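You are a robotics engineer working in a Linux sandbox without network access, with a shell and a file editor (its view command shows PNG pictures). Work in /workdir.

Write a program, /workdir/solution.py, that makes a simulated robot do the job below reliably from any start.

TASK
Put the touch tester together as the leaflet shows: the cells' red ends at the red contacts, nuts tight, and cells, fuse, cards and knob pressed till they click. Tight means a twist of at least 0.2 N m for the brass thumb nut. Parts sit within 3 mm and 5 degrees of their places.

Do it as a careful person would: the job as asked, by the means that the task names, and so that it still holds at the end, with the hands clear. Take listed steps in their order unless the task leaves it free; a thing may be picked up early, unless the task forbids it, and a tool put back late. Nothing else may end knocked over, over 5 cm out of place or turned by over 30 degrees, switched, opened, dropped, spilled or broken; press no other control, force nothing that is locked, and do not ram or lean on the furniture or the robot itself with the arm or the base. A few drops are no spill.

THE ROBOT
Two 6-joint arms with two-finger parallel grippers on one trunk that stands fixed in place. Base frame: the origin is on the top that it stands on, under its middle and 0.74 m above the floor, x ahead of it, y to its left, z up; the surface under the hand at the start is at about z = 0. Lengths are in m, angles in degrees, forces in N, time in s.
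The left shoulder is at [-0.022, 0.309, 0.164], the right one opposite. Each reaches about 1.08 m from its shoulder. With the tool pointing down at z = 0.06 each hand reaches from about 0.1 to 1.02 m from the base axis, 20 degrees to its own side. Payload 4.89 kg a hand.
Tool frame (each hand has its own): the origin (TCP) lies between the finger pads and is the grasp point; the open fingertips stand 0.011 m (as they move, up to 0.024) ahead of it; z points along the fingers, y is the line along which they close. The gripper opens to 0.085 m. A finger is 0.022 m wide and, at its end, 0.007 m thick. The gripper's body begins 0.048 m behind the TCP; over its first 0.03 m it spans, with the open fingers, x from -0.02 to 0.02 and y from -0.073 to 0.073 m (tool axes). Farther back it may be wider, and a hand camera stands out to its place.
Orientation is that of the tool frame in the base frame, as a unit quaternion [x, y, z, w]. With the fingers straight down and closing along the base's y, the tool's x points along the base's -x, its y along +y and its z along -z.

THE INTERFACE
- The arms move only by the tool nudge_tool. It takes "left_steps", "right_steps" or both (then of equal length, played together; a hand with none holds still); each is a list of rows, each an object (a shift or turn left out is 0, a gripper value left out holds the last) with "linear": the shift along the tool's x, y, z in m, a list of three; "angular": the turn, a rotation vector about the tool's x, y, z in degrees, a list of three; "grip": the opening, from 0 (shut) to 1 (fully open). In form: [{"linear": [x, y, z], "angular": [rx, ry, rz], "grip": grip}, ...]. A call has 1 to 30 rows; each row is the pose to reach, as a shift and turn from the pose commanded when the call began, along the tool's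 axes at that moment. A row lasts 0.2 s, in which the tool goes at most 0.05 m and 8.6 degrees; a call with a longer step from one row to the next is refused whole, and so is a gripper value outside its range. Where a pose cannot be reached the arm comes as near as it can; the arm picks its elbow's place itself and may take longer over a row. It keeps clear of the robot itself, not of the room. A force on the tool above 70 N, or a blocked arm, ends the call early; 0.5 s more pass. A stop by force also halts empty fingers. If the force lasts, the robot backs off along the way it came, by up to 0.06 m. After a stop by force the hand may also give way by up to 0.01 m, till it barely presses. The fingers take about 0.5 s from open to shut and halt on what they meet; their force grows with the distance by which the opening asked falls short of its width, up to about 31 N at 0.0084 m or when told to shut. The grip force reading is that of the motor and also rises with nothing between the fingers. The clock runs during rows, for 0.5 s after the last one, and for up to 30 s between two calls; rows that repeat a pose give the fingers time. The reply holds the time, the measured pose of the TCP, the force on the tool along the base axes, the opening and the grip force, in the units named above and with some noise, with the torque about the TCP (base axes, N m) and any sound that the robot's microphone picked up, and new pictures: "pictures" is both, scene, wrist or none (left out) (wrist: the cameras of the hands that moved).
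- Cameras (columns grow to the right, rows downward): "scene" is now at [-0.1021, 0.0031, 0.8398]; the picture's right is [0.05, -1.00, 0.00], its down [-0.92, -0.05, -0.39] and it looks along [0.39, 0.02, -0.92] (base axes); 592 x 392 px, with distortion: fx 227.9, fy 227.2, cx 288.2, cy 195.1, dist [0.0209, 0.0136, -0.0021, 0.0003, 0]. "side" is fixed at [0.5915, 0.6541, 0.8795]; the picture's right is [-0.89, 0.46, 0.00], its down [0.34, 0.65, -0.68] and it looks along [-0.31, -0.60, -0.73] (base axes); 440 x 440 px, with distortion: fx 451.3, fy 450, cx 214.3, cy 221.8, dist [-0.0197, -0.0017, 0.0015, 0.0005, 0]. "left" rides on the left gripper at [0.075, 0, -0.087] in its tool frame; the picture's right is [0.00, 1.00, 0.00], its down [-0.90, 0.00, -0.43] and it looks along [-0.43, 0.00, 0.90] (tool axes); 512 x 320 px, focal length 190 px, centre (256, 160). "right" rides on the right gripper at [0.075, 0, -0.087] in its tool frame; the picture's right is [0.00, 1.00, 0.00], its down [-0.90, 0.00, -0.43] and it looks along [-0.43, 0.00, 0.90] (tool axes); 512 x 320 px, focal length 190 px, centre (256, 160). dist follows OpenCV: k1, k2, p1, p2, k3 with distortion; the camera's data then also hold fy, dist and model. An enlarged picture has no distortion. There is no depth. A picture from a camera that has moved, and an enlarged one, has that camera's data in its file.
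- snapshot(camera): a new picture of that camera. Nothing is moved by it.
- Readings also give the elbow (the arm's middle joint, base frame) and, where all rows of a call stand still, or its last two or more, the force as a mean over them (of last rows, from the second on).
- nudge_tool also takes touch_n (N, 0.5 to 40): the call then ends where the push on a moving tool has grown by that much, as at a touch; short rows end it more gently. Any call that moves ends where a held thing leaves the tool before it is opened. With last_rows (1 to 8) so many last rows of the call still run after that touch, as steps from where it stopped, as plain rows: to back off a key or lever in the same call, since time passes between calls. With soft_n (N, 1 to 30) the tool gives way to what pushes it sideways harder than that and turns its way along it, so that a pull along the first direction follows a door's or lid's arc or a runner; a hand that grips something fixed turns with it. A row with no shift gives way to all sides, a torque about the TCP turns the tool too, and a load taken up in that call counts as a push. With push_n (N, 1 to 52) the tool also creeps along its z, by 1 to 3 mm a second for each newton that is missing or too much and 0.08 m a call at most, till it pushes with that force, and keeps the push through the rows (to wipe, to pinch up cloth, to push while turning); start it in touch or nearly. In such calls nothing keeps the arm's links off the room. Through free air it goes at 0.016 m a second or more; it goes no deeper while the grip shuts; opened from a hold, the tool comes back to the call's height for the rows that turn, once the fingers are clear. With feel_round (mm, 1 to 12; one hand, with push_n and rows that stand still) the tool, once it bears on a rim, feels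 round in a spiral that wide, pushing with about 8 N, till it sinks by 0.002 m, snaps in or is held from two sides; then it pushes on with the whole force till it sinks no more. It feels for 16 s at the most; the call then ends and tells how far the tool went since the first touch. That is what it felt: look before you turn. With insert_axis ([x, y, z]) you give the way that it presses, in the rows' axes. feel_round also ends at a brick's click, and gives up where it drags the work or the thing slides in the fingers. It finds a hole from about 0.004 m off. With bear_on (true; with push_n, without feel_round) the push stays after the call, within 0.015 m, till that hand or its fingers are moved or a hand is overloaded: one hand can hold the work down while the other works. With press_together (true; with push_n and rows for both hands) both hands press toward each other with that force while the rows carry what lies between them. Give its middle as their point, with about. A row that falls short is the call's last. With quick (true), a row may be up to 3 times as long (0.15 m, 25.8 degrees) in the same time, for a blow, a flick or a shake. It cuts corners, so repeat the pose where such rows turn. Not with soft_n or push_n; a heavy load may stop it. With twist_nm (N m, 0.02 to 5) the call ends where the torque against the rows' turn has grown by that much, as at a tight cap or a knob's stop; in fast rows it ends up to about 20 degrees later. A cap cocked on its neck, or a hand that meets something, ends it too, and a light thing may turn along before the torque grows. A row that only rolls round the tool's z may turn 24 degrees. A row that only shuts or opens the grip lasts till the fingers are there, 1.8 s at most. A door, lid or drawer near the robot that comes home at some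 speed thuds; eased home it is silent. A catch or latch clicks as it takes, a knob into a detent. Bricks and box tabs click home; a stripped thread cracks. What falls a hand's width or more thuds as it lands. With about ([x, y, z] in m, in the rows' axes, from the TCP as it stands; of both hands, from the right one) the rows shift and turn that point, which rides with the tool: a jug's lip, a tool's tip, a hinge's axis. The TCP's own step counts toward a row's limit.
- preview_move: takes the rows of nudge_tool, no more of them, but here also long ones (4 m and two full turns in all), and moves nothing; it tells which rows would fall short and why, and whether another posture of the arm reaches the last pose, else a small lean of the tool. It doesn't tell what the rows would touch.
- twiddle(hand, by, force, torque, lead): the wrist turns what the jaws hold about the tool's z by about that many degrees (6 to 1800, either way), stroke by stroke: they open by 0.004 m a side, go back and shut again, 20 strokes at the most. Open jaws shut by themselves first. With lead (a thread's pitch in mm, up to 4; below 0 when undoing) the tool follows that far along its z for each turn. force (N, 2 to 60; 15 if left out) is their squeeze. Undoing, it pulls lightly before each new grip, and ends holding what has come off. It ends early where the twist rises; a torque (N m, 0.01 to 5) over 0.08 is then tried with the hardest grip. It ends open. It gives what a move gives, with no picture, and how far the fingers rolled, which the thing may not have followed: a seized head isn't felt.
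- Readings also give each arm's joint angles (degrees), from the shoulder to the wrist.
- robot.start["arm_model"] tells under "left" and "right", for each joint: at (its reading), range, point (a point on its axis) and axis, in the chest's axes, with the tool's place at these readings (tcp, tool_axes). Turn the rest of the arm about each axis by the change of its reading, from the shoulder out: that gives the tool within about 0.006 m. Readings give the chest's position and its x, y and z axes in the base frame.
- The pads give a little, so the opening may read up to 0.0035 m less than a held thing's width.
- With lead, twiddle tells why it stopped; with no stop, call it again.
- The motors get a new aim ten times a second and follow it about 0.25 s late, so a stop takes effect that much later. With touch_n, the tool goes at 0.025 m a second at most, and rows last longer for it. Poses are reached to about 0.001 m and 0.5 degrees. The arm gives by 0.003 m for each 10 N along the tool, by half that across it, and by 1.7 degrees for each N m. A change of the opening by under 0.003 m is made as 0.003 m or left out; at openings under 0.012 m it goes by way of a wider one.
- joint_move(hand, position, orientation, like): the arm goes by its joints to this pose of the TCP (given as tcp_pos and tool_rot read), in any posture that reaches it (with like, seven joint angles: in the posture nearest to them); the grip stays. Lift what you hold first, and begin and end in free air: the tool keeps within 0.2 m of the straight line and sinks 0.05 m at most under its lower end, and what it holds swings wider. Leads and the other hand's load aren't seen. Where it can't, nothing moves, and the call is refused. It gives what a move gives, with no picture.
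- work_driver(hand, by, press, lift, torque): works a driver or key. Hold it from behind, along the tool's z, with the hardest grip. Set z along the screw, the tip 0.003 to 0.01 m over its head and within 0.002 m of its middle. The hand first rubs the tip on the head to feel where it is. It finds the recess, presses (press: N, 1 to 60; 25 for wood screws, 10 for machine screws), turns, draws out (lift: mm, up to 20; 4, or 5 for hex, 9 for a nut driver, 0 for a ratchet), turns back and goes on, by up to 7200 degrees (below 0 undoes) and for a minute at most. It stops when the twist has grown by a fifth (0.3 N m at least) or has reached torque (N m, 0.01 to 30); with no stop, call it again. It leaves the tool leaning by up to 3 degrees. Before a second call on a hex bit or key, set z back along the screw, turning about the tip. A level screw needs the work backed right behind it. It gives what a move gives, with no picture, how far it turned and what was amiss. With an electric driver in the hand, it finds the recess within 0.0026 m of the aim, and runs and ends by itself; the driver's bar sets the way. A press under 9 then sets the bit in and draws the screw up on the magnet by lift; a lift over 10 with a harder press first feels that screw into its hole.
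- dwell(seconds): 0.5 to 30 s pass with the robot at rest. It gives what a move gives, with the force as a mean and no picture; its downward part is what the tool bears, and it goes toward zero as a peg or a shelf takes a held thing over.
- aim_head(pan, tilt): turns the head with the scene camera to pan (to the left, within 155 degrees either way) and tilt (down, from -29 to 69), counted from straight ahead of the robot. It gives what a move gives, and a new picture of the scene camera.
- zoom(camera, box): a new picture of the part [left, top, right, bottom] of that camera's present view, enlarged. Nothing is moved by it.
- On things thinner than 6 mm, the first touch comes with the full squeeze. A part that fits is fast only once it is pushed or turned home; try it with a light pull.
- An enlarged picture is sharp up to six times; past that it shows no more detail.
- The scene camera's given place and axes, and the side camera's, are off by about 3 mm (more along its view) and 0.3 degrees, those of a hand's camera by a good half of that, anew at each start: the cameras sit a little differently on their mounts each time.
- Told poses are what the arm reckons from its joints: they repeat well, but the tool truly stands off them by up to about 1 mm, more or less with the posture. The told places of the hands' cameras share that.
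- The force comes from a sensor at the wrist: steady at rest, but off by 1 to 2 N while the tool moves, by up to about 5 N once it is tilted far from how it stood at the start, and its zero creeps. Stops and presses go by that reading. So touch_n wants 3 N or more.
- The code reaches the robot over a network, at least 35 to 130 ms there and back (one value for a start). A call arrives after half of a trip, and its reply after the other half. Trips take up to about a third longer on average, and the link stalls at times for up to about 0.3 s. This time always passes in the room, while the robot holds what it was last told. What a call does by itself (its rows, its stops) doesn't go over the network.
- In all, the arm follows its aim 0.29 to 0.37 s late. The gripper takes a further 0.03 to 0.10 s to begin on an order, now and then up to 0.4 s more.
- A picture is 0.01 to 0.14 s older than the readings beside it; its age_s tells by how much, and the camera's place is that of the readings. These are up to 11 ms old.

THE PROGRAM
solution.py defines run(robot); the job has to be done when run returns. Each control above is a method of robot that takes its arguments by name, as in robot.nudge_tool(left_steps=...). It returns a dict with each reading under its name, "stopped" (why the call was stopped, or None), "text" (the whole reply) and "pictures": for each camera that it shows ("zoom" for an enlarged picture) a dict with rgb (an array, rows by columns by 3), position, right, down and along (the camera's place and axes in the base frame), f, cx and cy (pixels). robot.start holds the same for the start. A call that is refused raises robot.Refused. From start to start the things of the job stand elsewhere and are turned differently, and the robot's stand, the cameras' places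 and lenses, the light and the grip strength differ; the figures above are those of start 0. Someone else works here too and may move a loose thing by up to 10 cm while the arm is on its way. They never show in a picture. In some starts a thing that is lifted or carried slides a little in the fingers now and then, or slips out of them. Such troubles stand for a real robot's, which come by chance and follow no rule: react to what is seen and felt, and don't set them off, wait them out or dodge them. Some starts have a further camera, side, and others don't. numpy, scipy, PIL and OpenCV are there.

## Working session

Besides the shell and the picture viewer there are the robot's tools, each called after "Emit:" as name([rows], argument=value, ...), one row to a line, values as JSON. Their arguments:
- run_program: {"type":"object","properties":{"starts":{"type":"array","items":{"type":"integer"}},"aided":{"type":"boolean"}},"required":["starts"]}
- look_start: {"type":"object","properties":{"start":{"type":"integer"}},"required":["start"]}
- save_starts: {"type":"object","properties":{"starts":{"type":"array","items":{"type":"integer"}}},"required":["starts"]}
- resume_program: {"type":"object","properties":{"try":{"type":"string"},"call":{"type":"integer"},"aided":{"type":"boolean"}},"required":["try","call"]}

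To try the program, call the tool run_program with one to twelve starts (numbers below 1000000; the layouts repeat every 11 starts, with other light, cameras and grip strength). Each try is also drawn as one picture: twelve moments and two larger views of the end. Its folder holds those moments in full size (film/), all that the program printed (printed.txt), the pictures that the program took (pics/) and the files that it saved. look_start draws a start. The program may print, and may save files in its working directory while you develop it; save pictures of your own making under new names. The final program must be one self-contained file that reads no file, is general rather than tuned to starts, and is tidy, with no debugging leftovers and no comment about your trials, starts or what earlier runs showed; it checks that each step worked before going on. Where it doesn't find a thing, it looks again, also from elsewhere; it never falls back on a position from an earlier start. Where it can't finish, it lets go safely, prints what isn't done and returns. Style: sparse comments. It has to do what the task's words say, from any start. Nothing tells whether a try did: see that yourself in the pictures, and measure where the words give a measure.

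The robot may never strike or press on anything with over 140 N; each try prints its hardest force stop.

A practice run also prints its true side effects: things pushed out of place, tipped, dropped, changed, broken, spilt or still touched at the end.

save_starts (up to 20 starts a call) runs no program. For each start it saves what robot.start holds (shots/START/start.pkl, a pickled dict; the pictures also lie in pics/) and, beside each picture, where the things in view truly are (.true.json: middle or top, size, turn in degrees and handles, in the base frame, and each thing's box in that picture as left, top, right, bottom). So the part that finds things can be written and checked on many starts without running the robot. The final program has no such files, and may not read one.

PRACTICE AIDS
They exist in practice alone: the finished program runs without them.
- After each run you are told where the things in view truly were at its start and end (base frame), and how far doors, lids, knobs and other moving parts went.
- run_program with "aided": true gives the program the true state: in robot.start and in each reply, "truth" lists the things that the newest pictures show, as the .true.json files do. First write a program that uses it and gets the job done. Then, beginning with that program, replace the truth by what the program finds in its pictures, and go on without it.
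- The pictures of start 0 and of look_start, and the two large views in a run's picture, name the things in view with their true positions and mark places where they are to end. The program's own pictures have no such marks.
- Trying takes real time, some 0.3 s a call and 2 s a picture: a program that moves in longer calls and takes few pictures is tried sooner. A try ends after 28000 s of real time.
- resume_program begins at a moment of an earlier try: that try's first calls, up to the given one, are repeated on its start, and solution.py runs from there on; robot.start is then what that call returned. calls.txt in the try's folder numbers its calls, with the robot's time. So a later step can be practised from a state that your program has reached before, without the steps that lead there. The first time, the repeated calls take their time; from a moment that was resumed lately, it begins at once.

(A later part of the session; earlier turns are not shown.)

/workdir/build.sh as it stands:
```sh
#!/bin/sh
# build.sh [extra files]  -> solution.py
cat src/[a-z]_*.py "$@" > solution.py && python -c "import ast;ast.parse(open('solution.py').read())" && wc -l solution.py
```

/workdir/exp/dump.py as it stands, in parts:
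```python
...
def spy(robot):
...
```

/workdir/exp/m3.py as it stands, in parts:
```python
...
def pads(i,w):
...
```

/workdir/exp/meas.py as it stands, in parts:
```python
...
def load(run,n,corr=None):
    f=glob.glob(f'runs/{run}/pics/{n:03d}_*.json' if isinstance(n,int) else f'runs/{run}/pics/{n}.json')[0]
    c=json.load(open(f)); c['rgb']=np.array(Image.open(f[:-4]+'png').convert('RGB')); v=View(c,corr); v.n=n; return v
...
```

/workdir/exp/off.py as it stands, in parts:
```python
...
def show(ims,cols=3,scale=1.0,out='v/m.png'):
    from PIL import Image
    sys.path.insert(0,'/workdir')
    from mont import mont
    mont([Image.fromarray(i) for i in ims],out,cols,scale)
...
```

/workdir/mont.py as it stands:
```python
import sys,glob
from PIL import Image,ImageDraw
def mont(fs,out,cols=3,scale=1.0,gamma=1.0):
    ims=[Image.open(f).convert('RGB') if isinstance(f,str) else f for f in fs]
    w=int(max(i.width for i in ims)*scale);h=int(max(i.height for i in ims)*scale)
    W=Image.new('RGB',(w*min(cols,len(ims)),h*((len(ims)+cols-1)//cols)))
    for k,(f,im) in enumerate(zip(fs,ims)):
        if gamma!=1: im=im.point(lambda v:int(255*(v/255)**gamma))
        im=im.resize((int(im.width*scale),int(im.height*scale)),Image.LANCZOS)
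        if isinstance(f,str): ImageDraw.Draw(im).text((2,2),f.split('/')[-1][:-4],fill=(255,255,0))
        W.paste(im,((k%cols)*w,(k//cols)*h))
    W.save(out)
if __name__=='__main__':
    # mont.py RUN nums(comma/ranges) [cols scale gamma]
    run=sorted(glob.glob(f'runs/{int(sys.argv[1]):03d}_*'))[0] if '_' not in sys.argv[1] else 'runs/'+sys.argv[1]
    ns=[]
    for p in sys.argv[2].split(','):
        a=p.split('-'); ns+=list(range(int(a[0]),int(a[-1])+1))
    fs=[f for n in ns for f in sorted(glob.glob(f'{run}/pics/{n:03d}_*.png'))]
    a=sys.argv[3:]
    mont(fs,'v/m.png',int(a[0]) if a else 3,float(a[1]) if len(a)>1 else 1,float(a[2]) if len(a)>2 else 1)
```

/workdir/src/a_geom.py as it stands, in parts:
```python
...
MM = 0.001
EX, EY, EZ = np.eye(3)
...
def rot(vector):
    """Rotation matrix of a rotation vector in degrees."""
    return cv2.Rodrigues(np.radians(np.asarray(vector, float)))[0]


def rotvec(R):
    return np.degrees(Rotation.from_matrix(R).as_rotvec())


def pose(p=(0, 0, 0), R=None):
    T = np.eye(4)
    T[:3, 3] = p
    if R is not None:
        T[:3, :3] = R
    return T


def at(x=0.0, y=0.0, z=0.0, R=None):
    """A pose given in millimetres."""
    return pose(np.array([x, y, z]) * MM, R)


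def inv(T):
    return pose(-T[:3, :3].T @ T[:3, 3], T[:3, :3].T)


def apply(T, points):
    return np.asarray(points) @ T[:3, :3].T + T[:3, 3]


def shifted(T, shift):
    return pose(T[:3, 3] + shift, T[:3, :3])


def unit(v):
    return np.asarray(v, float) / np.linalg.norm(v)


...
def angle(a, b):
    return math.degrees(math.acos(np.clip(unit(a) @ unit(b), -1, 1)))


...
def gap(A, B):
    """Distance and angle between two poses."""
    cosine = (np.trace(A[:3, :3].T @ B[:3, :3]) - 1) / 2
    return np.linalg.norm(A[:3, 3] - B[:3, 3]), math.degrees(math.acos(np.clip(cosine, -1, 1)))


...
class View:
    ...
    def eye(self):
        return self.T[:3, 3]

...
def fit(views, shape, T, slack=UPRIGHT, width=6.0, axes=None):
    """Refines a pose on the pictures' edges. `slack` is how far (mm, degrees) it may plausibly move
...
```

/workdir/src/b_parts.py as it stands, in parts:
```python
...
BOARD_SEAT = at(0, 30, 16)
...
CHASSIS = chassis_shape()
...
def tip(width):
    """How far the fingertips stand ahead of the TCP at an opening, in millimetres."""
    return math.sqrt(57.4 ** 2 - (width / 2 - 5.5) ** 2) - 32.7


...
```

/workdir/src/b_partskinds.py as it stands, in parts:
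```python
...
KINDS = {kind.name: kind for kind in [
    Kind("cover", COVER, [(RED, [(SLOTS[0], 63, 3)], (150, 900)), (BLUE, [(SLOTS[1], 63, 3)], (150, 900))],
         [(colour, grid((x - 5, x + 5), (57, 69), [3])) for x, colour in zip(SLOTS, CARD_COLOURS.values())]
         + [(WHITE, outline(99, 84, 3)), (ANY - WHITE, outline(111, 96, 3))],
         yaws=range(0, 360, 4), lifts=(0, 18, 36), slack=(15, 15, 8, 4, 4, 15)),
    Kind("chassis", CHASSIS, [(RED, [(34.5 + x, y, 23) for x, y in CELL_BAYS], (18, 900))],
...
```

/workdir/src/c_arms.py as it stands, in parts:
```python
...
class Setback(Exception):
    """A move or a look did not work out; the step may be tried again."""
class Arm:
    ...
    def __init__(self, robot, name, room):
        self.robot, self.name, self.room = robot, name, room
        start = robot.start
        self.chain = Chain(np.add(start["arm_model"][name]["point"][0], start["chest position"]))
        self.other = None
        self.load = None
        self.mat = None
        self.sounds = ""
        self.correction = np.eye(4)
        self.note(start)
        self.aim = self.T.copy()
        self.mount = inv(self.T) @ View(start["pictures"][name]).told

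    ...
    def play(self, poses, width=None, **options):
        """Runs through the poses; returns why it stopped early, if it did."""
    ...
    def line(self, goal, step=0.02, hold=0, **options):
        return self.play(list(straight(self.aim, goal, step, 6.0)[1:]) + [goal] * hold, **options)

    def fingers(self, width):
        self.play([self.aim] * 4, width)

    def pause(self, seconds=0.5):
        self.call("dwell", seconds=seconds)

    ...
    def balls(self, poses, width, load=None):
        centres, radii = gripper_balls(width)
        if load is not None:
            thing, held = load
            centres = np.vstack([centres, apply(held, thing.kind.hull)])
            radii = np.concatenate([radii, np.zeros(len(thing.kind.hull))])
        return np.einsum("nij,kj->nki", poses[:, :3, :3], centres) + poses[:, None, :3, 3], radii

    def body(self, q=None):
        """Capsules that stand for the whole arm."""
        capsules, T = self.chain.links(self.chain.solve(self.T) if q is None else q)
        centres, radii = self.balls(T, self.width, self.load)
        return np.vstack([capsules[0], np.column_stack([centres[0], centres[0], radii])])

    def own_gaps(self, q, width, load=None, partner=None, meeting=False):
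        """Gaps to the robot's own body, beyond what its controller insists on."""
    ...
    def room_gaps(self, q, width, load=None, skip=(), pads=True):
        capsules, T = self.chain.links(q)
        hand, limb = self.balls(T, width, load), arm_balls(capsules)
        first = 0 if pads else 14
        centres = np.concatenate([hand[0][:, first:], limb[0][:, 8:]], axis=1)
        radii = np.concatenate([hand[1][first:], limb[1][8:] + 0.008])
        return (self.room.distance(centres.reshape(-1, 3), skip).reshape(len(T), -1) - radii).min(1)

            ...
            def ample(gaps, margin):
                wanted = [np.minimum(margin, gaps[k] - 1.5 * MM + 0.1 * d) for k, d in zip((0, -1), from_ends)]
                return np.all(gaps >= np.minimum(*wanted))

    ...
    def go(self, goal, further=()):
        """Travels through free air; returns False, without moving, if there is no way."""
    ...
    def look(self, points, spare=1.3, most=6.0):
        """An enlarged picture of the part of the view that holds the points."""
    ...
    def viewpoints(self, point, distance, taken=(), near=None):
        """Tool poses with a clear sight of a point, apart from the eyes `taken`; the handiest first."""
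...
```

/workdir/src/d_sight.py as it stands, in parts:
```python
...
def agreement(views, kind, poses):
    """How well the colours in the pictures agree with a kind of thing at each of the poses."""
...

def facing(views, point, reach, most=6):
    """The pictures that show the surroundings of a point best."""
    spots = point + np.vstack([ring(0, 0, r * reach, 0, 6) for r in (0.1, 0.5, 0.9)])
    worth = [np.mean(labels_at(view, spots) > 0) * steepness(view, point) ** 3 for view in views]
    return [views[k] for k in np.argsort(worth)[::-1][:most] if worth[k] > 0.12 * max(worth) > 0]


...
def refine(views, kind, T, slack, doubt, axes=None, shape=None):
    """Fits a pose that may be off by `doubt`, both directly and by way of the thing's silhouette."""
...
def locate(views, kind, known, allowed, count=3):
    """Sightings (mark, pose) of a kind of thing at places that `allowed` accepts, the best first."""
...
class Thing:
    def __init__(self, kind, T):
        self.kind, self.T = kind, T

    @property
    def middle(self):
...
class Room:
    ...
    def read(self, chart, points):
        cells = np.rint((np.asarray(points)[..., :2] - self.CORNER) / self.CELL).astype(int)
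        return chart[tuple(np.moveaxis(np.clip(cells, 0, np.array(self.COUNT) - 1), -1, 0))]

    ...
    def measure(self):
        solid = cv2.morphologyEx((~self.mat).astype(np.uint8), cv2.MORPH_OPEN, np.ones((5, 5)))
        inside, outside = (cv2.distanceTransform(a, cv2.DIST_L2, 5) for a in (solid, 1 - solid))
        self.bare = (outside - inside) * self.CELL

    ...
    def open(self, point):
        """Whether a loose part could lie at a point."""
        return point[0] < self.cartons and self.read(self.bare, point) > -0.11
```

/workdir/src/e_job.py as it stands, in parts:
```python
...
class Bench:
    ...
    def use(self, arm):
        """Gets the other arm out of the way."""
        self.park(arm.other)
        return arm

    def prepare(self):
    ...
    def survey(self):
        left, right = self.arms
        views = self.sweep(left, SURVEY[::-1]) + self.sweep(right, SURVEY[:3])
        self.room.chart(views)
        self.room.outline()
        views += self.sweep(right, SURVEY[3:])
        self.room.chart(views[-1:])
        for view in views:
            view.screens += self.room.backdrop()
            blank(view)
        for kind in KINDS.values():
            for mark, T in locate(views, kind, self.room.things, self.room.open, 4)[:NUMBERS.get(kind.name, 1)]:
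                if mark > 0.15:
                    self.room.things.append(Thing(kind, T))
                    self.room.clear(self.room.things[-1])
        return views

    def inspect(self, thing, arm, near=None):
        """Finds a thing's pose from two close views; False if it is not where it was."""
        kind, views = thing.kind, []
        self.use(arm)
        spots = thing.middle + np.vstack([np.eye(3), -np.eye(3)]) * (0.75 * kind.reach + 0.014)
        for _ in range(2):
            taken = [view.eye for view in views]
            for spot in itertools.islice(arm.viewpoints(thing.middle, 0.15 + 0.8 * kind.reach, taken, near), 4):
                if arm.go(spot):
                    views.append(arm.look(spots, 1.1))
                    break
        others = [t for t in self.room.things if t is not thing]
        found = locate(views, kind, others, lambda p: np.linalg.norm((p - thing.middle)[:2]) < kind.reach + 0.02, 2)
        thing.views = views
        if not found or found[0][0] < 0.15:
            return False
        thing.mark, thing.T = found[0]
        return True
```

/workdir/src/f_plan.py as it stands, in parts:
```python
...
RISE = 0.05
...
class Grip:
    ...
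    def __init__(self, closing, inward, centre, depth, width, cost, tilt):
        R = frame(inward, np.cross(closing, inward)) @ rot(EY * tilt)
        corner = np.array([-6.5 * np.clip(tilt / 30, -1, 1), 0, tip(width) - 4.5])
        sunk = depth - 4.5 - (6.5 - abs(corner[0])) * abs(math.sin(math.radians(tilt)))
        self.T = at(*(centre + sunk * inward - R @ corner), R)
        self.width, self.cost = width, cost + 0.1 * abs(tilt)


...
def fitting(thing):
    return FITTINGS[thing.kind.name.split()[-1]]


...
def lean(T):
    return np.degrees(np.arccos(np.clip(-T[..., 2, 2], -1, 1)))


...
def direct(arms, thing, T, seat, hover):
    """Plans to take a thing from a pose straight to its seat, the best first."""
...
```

```bash
cd /workdir && python - <<'E'
p='/workdir/src/e_job.py'; s=open(p).read()
s=s[:s.index("    def inspect(")]+'''    def inspect(self, thing, arm, near=None):
        """Finds a thing's pose from two close views; False if it is not where it was."""
        kind, views = thing.kind, []
        self.use(arm)
        for _ in range(2):
            taken = [view.eye for view in views]
            for spot in itertools.islice(arm.viewpoints(thing.middle, 0.15 + 0.8 * kind.reach, taken, near), 4):
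                if arm.go(spot):
                    views.append(arm.look(thing.bounds(0.014), 1.1))
                    break
        others = [t for t in self.room.things if t is not thing]
        found = locate(views, kind, others, lambda p: np.linalg.norm((p - thing.middle)[:2]) < kind.reach + 0.02, 2)
        if not found or found[0][0] < 0.25 or not shows(views, kind, found[0][1]):
            return False
        thing.T, thing.views = at_rest(kind, found[0][1]), views
        return True
'''
s=s.replace("self.room.things.append(Thing(kind, T))","self.room.things.append(Thing(kind, at_rest(kind, T)))")
open(p,'w').write(s)
p='/workdir/src/d_sight.py'; s=open(p).read()
s=s.replace('''def facing(''','''def shows(views, kind, T):
    return all(agreement([view], kind, T[None])[0] > 0.5 for view in views)


def at_rest(kind, T):
    """Takes out of a pose the turns that a round thing does not show."""
    if kind.name == "cell":
        side = unit(np.cross(EZ, T[:3, 0]))
        return pose(T[:3, 3], np.column_stack([T[:3, 0], side, np.cross(T[:3, 0], side)]))
    if kind.name in ("nut", "knob") and angle(T[:3, 2], EZ) < 12:
        top = np.array([0, 0, kind.shape.points[:, 2].max()])
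        return pose(apply(T, top) - top)
    return T


def facing(''')
s=s.replace('''        self.kind, self.T = kind, T

''','''        self.kind, self.T, self.views, self.seat = kind, T, [], None

    def bounds(self, spare):
        return self.middle + np.vstack([np.eye(3), -np.eye(3)]) * (0.75 * self.kind.reach + spare)

''')
open(p,'w').write(s)
p='/workdir/src/c_arms.py'; s=open(p).read()
s=s.replace('''            if ample(self.room_gaps(q, self.width, self.load), 0.018) and \\
''','''            centres, radii = self.balls(T, self.width, self.load)
            abroad = np.min([np.linalg.norm(T[:, :2, 3] - T[k, :2, 3], axis=1) for k in (0, -1)], axis=0) > 0.05
            if np.all((centres[abroad, :, 2] - radii) > 0.07) and ample(self.room_gaps(q, self.width, self.load), 0.018) and \\
''')
open(p,'w').write(s)
E
cat > src/g_work.py <<'E'


# ---------------------------------------------------------------- handling the parts

class Hands(Bench):
    """Takes, carries and lets go."""

    def sharpen(self, arm, thing):
        """A last look before a grip, from the posture that will take the thing."""
        view = arm.look(thing.bounds(0.008), 1.1)
        view.screens += [(t.kind.shape, t.T) for t in self.room.things
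                         if t is not thing and np.linalg.norm(t.middle - thing.middle) < t.kind.reach + 0.06]
        if not shows([view], thing.kind, thing.T):
            raise Setback(f"the {thing.kind.name} is no longer where it was")
        T, score = refine([view], thing.kind, thing.T, (2, 2, 0.3, 0.5, 0.5, 1.5), 1.2 * MM)
        if score > 0.25 and gap(T, thing.T)[0] < 3 * MM:
            thing.T = at_rest(thing.kind, T)

    def close_on(self, arm, thing, grip):
        arm.fingers(0)
        if not holds(arm, grip.width):
            arm.fingers(min(grip.width + 14, 85))
            raise Setback(f"the {thing.kind.name} did not come between the pads")
        self.room.things.remove(thing)
        arm.load, arm.grasp = (thing, squared(inv(arm.T) @ thing.T, grip)), grip

    def take(self, arm, thing, grip, way):
        turn = inv(thing.T) @ way.part
        self.use(arm).fingers(way.opening)
        if not arm.go(shifted(way.T, EZ * RISE), [way.T]):
            raise Setback(f"there is no way to the {thing.kind.name}")
        self.sharpen(arm, thing)
        thing.T = thing.T @ turn
        goal = thing.T @ grip.T
        arm.line(shifted(goal, EZ * 0.035))
        arm.line(goal, 0.005, hold=1, touch_n=6)
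        if arm.T[2, 3] - goal[2, 3] > 2.5 * MM:
            arm.line(shifted(goal, EZ * RISE))
            raise Setback(f"the fingers met something beside the {thing.kind.name}")
        try:
            self.close_on(arm, thing, grip)
        finally:
            arm.line(shifted(arm.aim, EZ * RISE), 0.008)

    def gauge(self, arm):
        """Looks how the load really sits between the pads."""
        thing, held = arm.load
        if not holds(arm, arm.grasp.width):
            raise Setback(f"the {thing.kind.name} slipped out")
        thing.T = arm.T @ held
        view = arm.look(apply(thing.T, thing.kind.hull), 1.25)
        T, score = refine([view], thing.kind, view.tool @ held, (3, 0.3, 1, 0.5, 4, 0.5), 1.5 * MM, view.tool[:3, :3],
                          thing.kind.shape)
        arm.load = (thing, inv(view.tool) @ T)
        return score

    def let_go(self, arm, opening):
        thing, held = arm.load
        thing.T = arm.T @ held
        arm.fingers(opening)
        arm.load = None
        self.room.things.append(thing)


def holds(arm, width):
    return width - min(4.0, 0.6 * width) < arm.width < width + 2


def squared(held, grip):
    """Where a thing's pose in the tool frame ends up once the pads have centred it."""
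    closing = held[:3, :3] @ grip.T[:3, 1]
    centre = apply(held, grip.centre)
    R = rot(np.degrees(np.cross(closing, EY))) @ held[:3, :3]
    return pose(centre * (1, 0, 1) - R @ grip.centre, R)
E
sed -i 's/        self.width, self.cost = width, cost + 0.1 \* abs(tilt)/        self.centre, self.width, self.cost = centre * MM, width, cost + 0.1 * abs(tilt)/' src/f_plan.py
sed -i 's/^        self.load = None$/        self.load = self.grasp = None/' src/c_arms.py
cat > exp/dev.py <<'E'


import pickle, os, time
class Spy:
    """dev wrapper: counts calls, optional echo"""
    def __init__(self, robot, first=0):
        self.r, self.n, self.echo, self.start, self.Refused, self.last = robot, first, False, robot.start, robot.Refused, robot.start
    def __getattr__(self, name):
        f = getattr(self.r, name)
        def g(**k):
            try: r = f(**k)
            except self.Refused as x:
                print('refused', name, x); raise
            self.n += 1
            if 'truth' in r: self.truth = r['truth']
            if name == 'preview_move':
                if 'every row is in reach' not in r['text']: print('preview:', r['text'][:160].replace('\n', ' '))
            elif name != 'zoom':
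                self.last = r
                extra = [l for l in r['text'].split('\n') if not l.startswith(('t:', 'left_', 'right_', 'chest', 'head pan'))]
                if extra and (self.echo or r['stopped']): print('  [%d]' % self.n, name, r['stopped'], '|', ' / '.join(extra)[:400])
            return r
        return g
def save_state(b, name):
    st = dict(n=b.spy.n, room=(b.room.mat, b.room.wall, b.room.cartons, b.room.leaflet),
              things=[(t.kind.name, t.T, t.seat) for t in b.room.things],
              arms=[dict(correction=a.correction, mount=a.mount, mat=a.mat, aim=a.aim) for a in b.arms],
              extra={k: v for k, v in vars(b).items() if isinstance(v, (int, float, np.ndarray))})
    pickle.dump(st, open(name + '.st', 'wb'))
    print('== saved', name, 'call', b.spy.n)
def load_state(cls, robot, path):
    st = pickle.load(open(path, 'rb')); spy = Spy(robot, st['n'])
    class R: pass
    base = pickle.load(open('/workdir/shots/0/start.pkl', 'rb'))
    spy.start = {**base, **{k: v for k, v in robot.start.items() if k not in ('pictures',)}}
    b = cls(spy); b.spy = spy
    b.room.mat, b.room.wall, b.room.cartons, b.room.leaflet = st['room']; b.room.measure()
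    for n, T, seat in st['things']:
        t = Thing(KINDS[n], T); t.seat = seat; b.room.things.append(t)
    for a, d in zip(b.arms, st['arms']): vars(a).update(d)
    vars(b).update(st['extra'])
    return b
def ps(T): return '%s %s' % ((T[:3, 3] * 1000).round(1), rotvec(T[:3, :3]).round(1))
TN={'cover':'tester cover','chassis':'touch tester chassis','board':'main board','cell':'cell','nut':'brass thumb nut','knob':'round knob','fuse':'fuse'}
def tr(b, name):
    return [((np.array(t['centre']) * 1000).round(1).tolist(), round(t.get('yaw', 0), 1), t.get('tilt')) for t in getattr(b.spy, 'truth', []) if t['name'] == TN.get(name, name.replace(' card', ' model card'))]
E
python - <<'E'
import json,glob
f=sorted(glob.glob('/workdir/shots/1/pics/*scene.true.json'))[0]
d=json.load(open(f)); print(type(d), (d if isinstance(d,list) else list(d.items()))[:2] if isinstance(d,list) else {k:(v[:2] if isinstance(v,list) else v) for k,v in d.items()})
E
```

```text
<class 'dict'> {'time_s': 0.0, 'things': [{'name': 'touch tester chassis', 'centre': [0.218, 0.006, 0.026], 'size': [0.21, 0.18, 0.051], 'yaw': -18.0, 'tilt': 0, 'foot_top_z': [0.0, 0.051], 'box': [262, 196, 333, 270]}, {'name': 'main board', 'centre': [0.04, -0.215, 0.028], 'size': [0.15, 0.05, 0.036], 'yaw': -3.0, 'tilt': 8, 'foot_top_z': [0.0, 0.057], 'box': [354, 265, 372, 318]}]}
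```

```bash
cd /workdir && cat > exp/e7.py <<'E'


def named(b, name): return [t for t in b.room.things if t.kind.name == name and t.seat is None]
def put_test(b, name, seat, hover, push):
    ch = named(b, 'chassis')[0]; t = named(b, name)[0]; how = fitting(t)
    p = direct(b.arms, t, t.T, ch.T @ seat, hover)[0]
    p.arm.fingers(p.take.opening)
    print(name, 'inspect', b.inspect(t, p.arm, shifted(p.take.T, EZ * RISE)), ps(t.T), tr(b, name))
    p = direct(b.arms, t, t.T, ch.T @ seat, hover)[0]; arm = p.arm
    print(' plan', arm.name, round(p.cost), 'lean', lean(p.take.T).round(), lean(p.put.T).round(), 'w', p.grip.width)
    b.take(arm, t, p.grip, p.take)
    print(' width', arm.width, 'held-nominal', ps(arm.load[1] @ p.grip.T), 'F', arm.force)
    turn = inv(ch.T @ seat) @ shifted(p.put.part, -EZ * how.slack)
    assert arm.go(shifted(p.put.T, EZ * hover))
    s = b.gauge(arm); print(' gauge', round(s, 2), ps(arm.load[1] @ p.grip.T), 'at', (apply(arm.T @ arm.load[1], t.kind.shape.middle) * 1000).round(1), tr(b, name))
    S = ch.T @ seat
    v = arm.look(apply(S, t.kind.shape.middle) + np.vstack([np.eye(3), -np.eye(3)])[[0, 1, 3, 4]] * (t.kind.reach + 0.03), 1.0)
    v.screens += [(t.kind.shape, arm.T @ arm.load[1])] + [(o.kind.shape, o.T) for o in b.room.things if o.seat is not None]
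    T, s = fit([v], CHASSIS, ch.T, (2, 2, 0.3, 0.1, 0.1, 0.7), 5); print(' chassis', round(s, 2), ps(inv(ch.T) @ T)); ch.T = T
    goal = ch.T @ seat @ turn @ inv(arm.load[1])
    b.spy.echo = True
    arm.line(shifted(goal, EZ * (how.entry + 0.004)), 0.01, hold=1)
    print(' over', ((arm.T[:3, 3] - goal[:3, 3]) * 1000).round(2), rotvec(arm.T[:3, :3] @ goal[:3, :3].T).round(2))
    r = arm.line(shifted(goal, -EZ * 0.002), 0.002, hold=1, touch_n=5)
    print(' touch', r, ((arm.T[:3, 3] - goal[:3, 3]) * 1000).round(2), arm.force)
    arm.look(apply(S, t.kind.hull))
    if push:
        r = arm.play([arm.aim] * 12, push_n=push, insert_axis=(arm.aim[:3, :3].T @ -EZ).tolist()) if False else arm.play([arm.aim] * 12, push_n=push)
        print(' push', r, ((arm.T[:3, 3] - goal[:3, 3]) * 1000).round(2), arm.force)
        arm.look(apply(S, t.kind.hull))
    b.let_go(arm, p.put.opening); t.seat = seat; t.T = ch.T @ seat
    arm.line(shifted(arm.aim, EZ * 0.05))
    b.spy.echo = False
    arm.look(apply(S, t.kind.hull)); print(' after', tr(b, name), (apply(t.T, t.kind.shape.middle) * 1000).round(1))
def run(robot):
    spy = Spy(robot); b = Hands(spy); b.spy = spy
    b.prepare(); b.survey()
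    ch = named(b, 'chassis')[0]
    b.inspect(ch, b.arms[1]); save_state(b, 's0')
    put_test(b, 'board', BOARD_SEAT, 0.052, 0); save_state(b, 's1')
    put_test(b, 'cell', at(-52, -52, 21), 0.055, 30)
    put_test(b, 'cell', at(52, -52, 21), 0.055, 45); save_state(b, 's2')
E
./build.sh exp/dev.py exp/e7.py
```

```text
1581 solution.py
```

Emit:
run_program(starts=[12], aided=true)

```text
start 12: the program ran to its end; ended at 239 s after 171 calls; force stops 0; side effects: none; picture: runs/013_start12/film.png
truly, at the start (base frame, m): touch tester chassis middle [0.218, 0.006, 0.026], turned -18.0 degrees; main board middle [0.04, -0.215, 0.028], turned -3.0 degrees; tester cover middle [0.219, 0.249, 0.014], turned -88.0 degrees; cell middle [0.288, -0.458, 0.009], turned -126.0 degrees; cell middle [0.345, -0.406, 0.009], turned 40.0 degrees; fuse middle [0.362, -0.248, 0.003], turned 127.0 degrees; brass thumb nut middle [0.289, 0.418, 0.007], turned -91.0 degrees; brass thumb nut middle [0.24, 0.515, 0.007], turned -4.0 degrees; round knob middle [0.349, 0.426, 0.008], turned -157.0 degrees; red model card middle [0.247, -0.183, 0.026], turned -87.0 degrees; blue model card middle [0.252, -0.279, 0.026], turned -87.0 degrees; yellow model card middle [0.25, -0.247, 0.026], turned -87.0 degrees; white model card middle [0.246, -0.152, 0.026], turned -87.0 degrees; tester leaflet middle [0.514, 0.011, 0.133], turned -104.0 degrees; sealed cragfil carton middle [0.567, -0.435, 0.052], turned -93.0 degrees; sealed cragfil carton middle [0.573, -0.56, 0.052], turned -88.0 degrees
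truly, at the end (base frame, m): touch tester chassis middle [0.218, 0.006, 0.026], turned -18.0 degrees; main board middle [0.227, 0.034, 0.034], turned -18.0 degrees; tester cover middle [0.219, 0.249, 0.014], turned -88.0 degrees; cell middle [0.251, -0.059, 0.021], turned -18.0 degrees; cell middle [0.152, -0.028, 0.021], turned -18.0 degrees; fuse middle [0.362, -0.248, 0.003], turned 127.0 degrees; brass thumb nut middle [0.289, 0.418, 0.007], turned -91.0 degrees; brass thumb nut middle [0.24, 0.515, 0.007], turned -4.0 degrees; round knob middle [0.349, 0.426, 0.008], turned -157.0 degrees; red model card middle [0.247, -0.183, 0.026], turned -87.0 degrees; blue model card middle [0.252, -0.279, 0.026], turned -87.0 degrees; yellow model card middle [0.25, -0.247, 0.026], turned -87.0 degrees; white model card middle [0.246, -0.152, 0.026], turned -87.0 degrees; slotted card holder middle [0.249, -0.215, 0.009], turned -87.0 degrees; ribbed board rest middle [0.087, -0.229, 0.007], turned -85.0 degrees; tester leaflet middle [0.514, 0.011, 0.133], turned -104.0 degrees
 about the tool's z of: [280.0, -70.0] / stopped in row 9 (right hand): the force on the tool changed by as much as was asked; the commanded pose now lies on the row's line, as far along as the tool got
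 touch stopped in row 9 (right hand): the force on the tool changed by as much as was asked; the commanded pose now lies on the row's line, as far along as the tool got [-0.21 -0.26  5.39] [ 0.9  0.8 -0.4]
  [138] nudge_tool None | right joints allow a turn about the tool's z of: [280.0, -70.0] / heard: snap
 push fell short [ 0.09 -0.16 -7.71] [-1.7  -5.79 19.99]
  [140] nudge_tool None | right joints allow a turn about the tool's z of: [280.0, -70.0]
  [141] nudge_tool None | right joints allow a turn about the tool's z of: [280.0, -70.0]
 after [([288.0, -458.0, 9.0], -126.0, 9), ([152.0, -27.0, 21.0], -18.0, 63)] [151.7 -27.3  21.2]
cell inspect True [ 288.4 -457.6    9.1] [   0.3    0.2 -125.8] [([288.0, -458.0, 9.0], -126.0, 9), ([152.0, -27.0, 21.0], -18.0, 63)]
 plan right 40 lean 15.0 0.0 w 18
 width 17.9 held-nominal [0.2 0.  0.1] [ 0.   0.1 -0. ] F [ 2.1  0.7 -0.3]
 gauge 0.79 [-0.3  0.   0.7] [-0.  -0.4 -0.2] at [251.2 -59.5  79.3] [([251.0, -60.0, 79.0], -18.0, 24), ([152.0, -27.0, 21.0], -18.0, 63)]
 chassis 0.7 [ 0.4 -0.1  0.1] [-0.  -0.  -0.1]
  [164] nudge_tool None | right joints allow a turn about the tool's z of: [110.0, -230.0]
 over [-0.61 -0.3  19.49] [0.09 0.05 0.18]
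  [165] nudge_tool stopped in row 10 (right hand): the force on the tool changed by as much as was asked; the commanded pose now lies on the row's line, as far along as the tool got | right joints allow a turn about the tool's z of: [110.0, -230.0] / stopped in row 10 (right hand): the force on the tool changed by as much as was asked; the commanded pose now lies on the row's line, as far along as the tool got
 touch stopped in row 10 (right hand): the force on the tool changed by as much as was asked; the commanded pose now lies on the row's line, as far along as the tool got [-0.11  0.2   5.19] [ 0.6  0.4 -2. ]
  [167] nudge_tool None | right joints allow a turn about the tool's z of: [110.0, -230.0] / heard: snap
 push fell short [  0.39   0.   -11.21] [-3.06 -6.01 30.76]
  [169] nudge_tool None | right joints allow a turn about the tool's z of: [110.0, -230.0]
  [170] nudge_tool None | right joints allow a turn about the tool's z of: [110.0, -230.0]
 after [([251.0, -59.0, 21.0], -18.0, 23), ([152.0, -28.0, 21.0], -18.0, 63)] [251.  -59.5  21.4]
== saved s2 call 171
```

```bash
cd /workdir && cut -c1-260 runs/013_start12/printed.txt | sed 's/right joints allow a turn about the tool.s z of: [^]]*]//' | head -30; ls runs/013_start12/pics | tail -22 | tr '\n' ' '
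```

```text
== saved s0 call 88
board inspect True [  42.7 -214.2   11.6] [ 0.6 -7.9 -2.5] [([40.0, -215.0, 28.0], -3.0, 8)]
 plan right 76 lean 21.0 20.0 w 9.1
 width 8.8 held-nominal [ 0.3 -0.   0.2] [-0.  -0.1  0. ] F [-1.  -1.1 -0.3]
 gauge 0.72 [ 0.7 -0.   0.4] [ 0.1 -0.7  0.1] at [226.7  33.9  85.5] [([227.0, 34.0, 85.0], -18.0, 0)]
 chassis 0.69 [-0.1  0.2  0.1] [0. 0. 0.]
  [108] nudge_tool None | 
 over [ 0.4  -0.17 10.97] [ 0.06  0.02 -0.05]
  [109] nudge_tool stopped in row 8 (right hand): the force on the tool changed by as much as was asked; the commanded pose now lies on the row's line, as far along as the tool got |  / stopped in
 touch stopped in row 8 (right hand): the force on the tool changed by as much as was asked; the commanded pose now lies on the row's line, as far along as the tool got [ 0.4  -0.37  0.47] [-1.3 -0.3  1. ]
  [111] nudge_tool None | 
  [112] nudge_tool None | 
 after [([227.0, 34.0, 34.0], -18.0, 0)] [227.   34.6  34. ]
== saved s1 call 113
cell inspect True [ 344.5 -406.     9.2] [-0.1  0.3 40.2] [([288.0, -458.0, 9.0], -126.0, 9), ([345.0, -406.0, 9.0], 40.0, 63)]
 plan right 15 lean 0.0 0.0 w 18
 width 17.9 held-nominal [ 0.6 -0.  -0.6] [-0.  -0.2  0. ] F [ 1.   0.6 -0.6]
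 gauge 0.81 [-0.   0.1  0.2] [-0.   0.4 -0. ] at [151.5 -28.   78.9] [([288.0, -458.0, 9.0], -126.0, 9), ([152.0, -28.0, 79.0], -18.0, 63)]
 chassis 0.72 [-0.3 -0.1  0.1] [-0.  0.  0.]
  [135] nudge_tool None | 
 over [ 0.09 -0.36 18.99] [0.19 0.04 0.14]
  [136] nudge_tool stopped in row 9 (right hand): the force on the tool changed by as much as was asked; the commanded pose now lies on the row's line, as far along as the tool got |  / stopped in 
 touch stopped in row 9 (right hand): the force on the tool changed by as much as was asked; the commanded pose now lies on the row's line, as far along as the tool got [-0.21 -0.26  5.39] [ 0.9  0.8 -0.4]
  [138] nudge_tool None |  / heard: snap
 push fell short [ 0.09 -0.16 -7.71] [-1.7  -5.79 19.99]
  [140] nudge_tool None | 
  [141] nudge_tool None | 
 after [([288.0, -458.0, 9.0], -126.0, 9), ([152.0, -27.0, 21.0], -18.0, 63)] [151.7 -27.3  21.2]
cell inspect True [ 288.4 -457.6    9.1] [   0.3    0.2 -125.8] [([288.0, -458.0, 9.0], -126.0, 9), ([152.0, -27.0, 21.0], -18.0, 63)]
 plan right 40 lean 15.0 0.0 w 18
159_zoom.json 159_zoom.png 161_zoom.json 161_zoom.png 165_zoom.json 165_zoom.png 172_zoom.json 172_zoom.png 175_zoom.json 175_zoom.png 180_zoom.json 180_zoom.png 188_zoom.json 188_zoom.png 189_zoom.json 189_zoom.png 192_zoom.json 192_zoom.png 194_zoom.json 194_zoom.png 197_zoom.json 197_zoom.png 
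```

```bash
cd /workdir && python mont.py 013_start12 180,188,189,192,194,197 3 1.0 0.8
```

```text
(no output)
```

View /workdir/v/m.png

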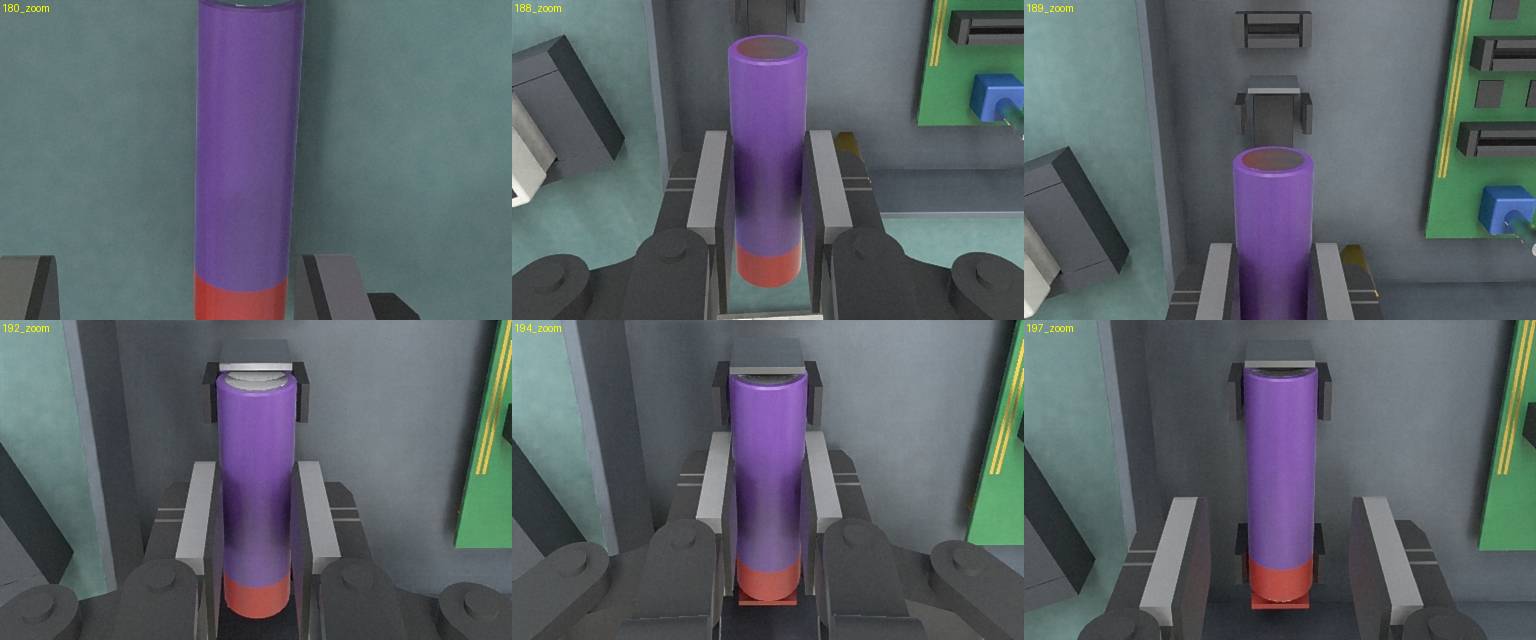

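```bash
cd /workdir && cat > exp/e8.py <<'E'


def named(b, name): return [t for t in b.room.things if t.kind.name == name]
def run(robot):
    b = load_state(Hands, robot, '/workdir/runs/013_start12/s2.st'); arm = b.arms[1]; ch = named(b, 'chassis')[0]
    R = arm.aim[:3, :3]
    def tipz(): return round(arm.T[2, 3] * 1000 - tip(arm.width), 2)
    def F(): return np.round(b.spy.last['right_ft_force'], 1), np.round(arm.force, 1)
    arm.line(shifted(arm.aim, EZ * 0.03)); arm.fingers(0); print('shut', arm.width)
    p = apply(ch.T, np.array([0, -20, 0]) * MM)
    arm.line(pose(p + EZ * 0.1, R)); arm.line(pose(p + EZ * 0.045, R))
    arm.line(pose(p + EZ * 0.022, R), 0.002, touch_n=4); print('floor', tipz(), F())
    for f in (20, 40):
        arm.play([arm.aim] * 10, push_n=f); print(f, tipz(), F())
        if f == 20: print(b.spy.last['text'])
        arm.pause(); print('   later', tipz(), F())
    arm.line(shifted(arm.aim, EZ * 0.005)); 
    for f in (15, 35):
        r = arm.line(shifted(arm.aim, -EZ * 0.025), 0.002, touch_n=f); print('touch', f, tipz(), F(), bool(r))
        arm.pause(); print('   later', tipz(), F()); arm.aim = arm.T.copy()
        arm.line(shifted(arm.aim, EZ * 0.005))
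    arm.line(pose(p + EZ * 0.1, R)); arm.fingers(32)
    p = apply(ch.T, np.array([52, -52, 0]) * MM)
    arm.line(pose(p + EZ * 0.1, R)); arm.line(pose(p + EZ * (0.018 + 0.0246), R), hold=1); arm.fingers(0); print('grip', arm.width, b.spy.last['right_gripper_force'], tipz())
    for k in range(9):
        arm.line(shifted(arm.aim, -EZ * 0.0015), hold=2); print(k, round(arm.aim[2, 3] * 1000 - tip(arm.width), 2), tipz(), F(), arm.width)
    arm.fingers(32)
E
./build.sh exp/dev.py exp/e8.py
```

```text
1566 solution.py
```

Emit:
resume_program(try="013_start12", call=171, aided=true)

```text
start 12: the program ran to its end; ended at 285 s after 31 calls; force stops 0; side effects: none; picture: runs/014_start12/film.png
truly, at the start (base frame, m): touch tester chassis middle [0.218, 0.006, 0.026], turned -18.0 degrees; main board middle [0.04, -0.215, 0.028], turned -3.0 degrees; tester cover middle [0.219, 0.249, 0.014], turned -88.0 degrees; cell middle [0.288, -0.458, 0.009], turned -126.0 degrees; cell middle [0.345, -0.406, 0.009], turned 40.0 degrees; fuse middle [0.362, -0.248, 0.003], turned 127.0 degrees; brass thumb nut middle [0.289, 0.418, 0.007], turned -91.0 degrees; brass thumb nut middle [0.24, 0.515, 0.007], turned -4.0 degrees; round knob middle [0.349, 0.426, 0.008], turned -157.0 degrees; red model card middle [0.247, -0.183, 0.026], turned -87.0 degrees; blue model card middle [0.252, -0.279, 0.026], turned -87.0 degrees; yellow model card middle [0.25, -0.247, 0.026], turned -87.0 degrees; white model card middle [0.246, -0.152, 0.026], turned -87.0 degrees; tester leaflet middle [0.514, 0.011, 0.133], turned -104.0 degrees; sealed cragfil carton middle [0.567, -0.435, 0.052], turned -93.0 degrees; sealed cragfil carton middle [0.573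, -0.56, 0.052], turned -88.0 degrees
truly, at the end (base frame, m): touch tester chassis middle [0.218, 0.006, 0.026], turned -18.0 degrees; main board middle [0.227, 0.034, 0.034], turned -18.0 degrees; tester cover middle [0.219, 0.249, 0.014], turned -88.0 degrees; cell middle [0.251, -0.06, 0.021], turned -18.0 degrees; cell middle [0.152, -0.028, 0.021], turned -18.0 degrees; fuse middle [0.362, -0.248, 0.003], turned 127.0 degrees; brass thumb nut middle [0.289, 0.418, 0.007], turned -91.0 degrees; brass thumb nut middle [0.24, 0.515, 0.007], turned -4.0 degrees; round knob middle [0.349, 0.426, 0.008], turned -157.0 degrees; red model card middle [0.247, -0.183, 0.026], turned -87.0 degrees; blue model card middle [0.252, -0.279, 0.026], turned -87.0 degrees; yellow model card middle [0.25, -0.247, 0.026], turned -87.0 degrees; white model card middle [0.246, -0.152, 0.026], turned -87.0 degrees; slotted card holder middle [0.249, -0.215, 0.009], turned -87.0 degrees; ribbed board rest middle [0.087, -0.229, 0.007], turned -85.0 degrees; tester leaflet middle [0.514, 0.011, 0.133], turned -104.0 degrees
12, 0.5561]
right_tcp_pos: [0.2114, -0.0129, 0.032]
right_tool_rot: [0.156, 0.988, 0.0, -0.002]
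right_ft_force: [-4.0, -3.6, 20.6]
right_mean force: [-3.5, -3.18, 18.67]
right_moment: [-0.23, -0.13, -0.01]
right_gripper_width: 0.0
right_gripper_force: 27.6
right_joint angles: [51.5, 9.7, 0.0, 132.3, 141.9, 89.8, 69.4]
right_elbow: [0.0991, -0.3589, 0.583]
right joints allow a turn about the tool's z of: [100.0, -240.0]
chest position: [-0.0001, 0.0001, 0.164]
chest axes: [[1.0, 0.0, 0.0001], [0.0, 1.0, 0.0], [-0.0001, 0.0, 1.0]]
   later 7.56 (array([-4.1, -3.7, 21. ]), array([-3.9, -3.6, 20.8]))
40 7.56 (array([-6.2, -8.6, 41.8]), array([-6.5, -7.2, 38.1]))
   later 7.56 (array([-7.5, -6.8, 39.4]), array([-6.3, -7.9, 40. ]))
  [182] nudge_tool stopped in row 4 (right hand): the force on the tool changed by as much as was asked; the commanded pose now lies on the row's line, as far along as the tool got | right joints allow a turn about the tool's z of: [100.0, -240.0] / stopped in row 4 (right hand): the force on the tool changed by as much as was asked; the commanded pose now lies on the row's line, as far along as the tool got
touch 15 7.56 (array([1. , 1.8, 1.8]), array([1. , 1.8, 1.8])) True
   later 7.76 (array([0.7, 0.8, 0.3]), array([0.9, 0.8, 0.8]))
  [185] nudge_tool stopped in row 11 (right hand): the force on the tool changed by as much as was asked; the commanded pose now lies on the row's line, as far along as the tool got | right joints allow a turn about the tool's z of: [100.0, -240.0] / stopped in row 11 (right hand): the force on the tool changed by as much as was asked; the commanded pose now lies on the row's line, as far along as the tool got
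touch 35 7.46 (array([-0.2,  0.2,  1.7]), array([-0.2,  0.2,  1.7])) True
   later 7.46 (array([0.3, 0.3, 0.4]), array([0. , 0.1, 0.6]))
grip 17.9 38.0 18.3
0 16.92 18.3 (array([-0.2,  0.4,  5.6]), array([0.3, 0.3, 5.4])) 17.9
1 15.42 18.3 (array([-0.5, -0.4,  9.1]), array([-0.3, -0.4,  8.7])) 17.9
2 13.92 18.2 (array([-1.4, -1.7, 14.2]), array([-1.3, -1.6, 13.8])) 17.9
3 12.42 18.1 (array([-2. , -1.9, 17.2]), array([-2. , -2.2, 17.2])) 17.9
4 10.92 18.0 (array([-2.5, -2.8, 20.1]), array([-2.5, -2.8, 20.1])) 17.9
5 9.41 16.2 (array([-2.4, -3.3, 21.2]), array([-2.6, -3. , 21.8])) 17.7
6 7.91 15.4 (array([-2.9, -2.9, 21.8]), array([-3. , -3.3, 22.2])) 17.7
7 6.41 14.3 (array([-3.8, -3.5, 24.3]), array([-3.7, -3.5, 24.4])) 17.7
8 4.91 13.5 (array([-1.2, -4.6, 24.1]), array([-2. , -4.2, 24. ])) 17.7
```

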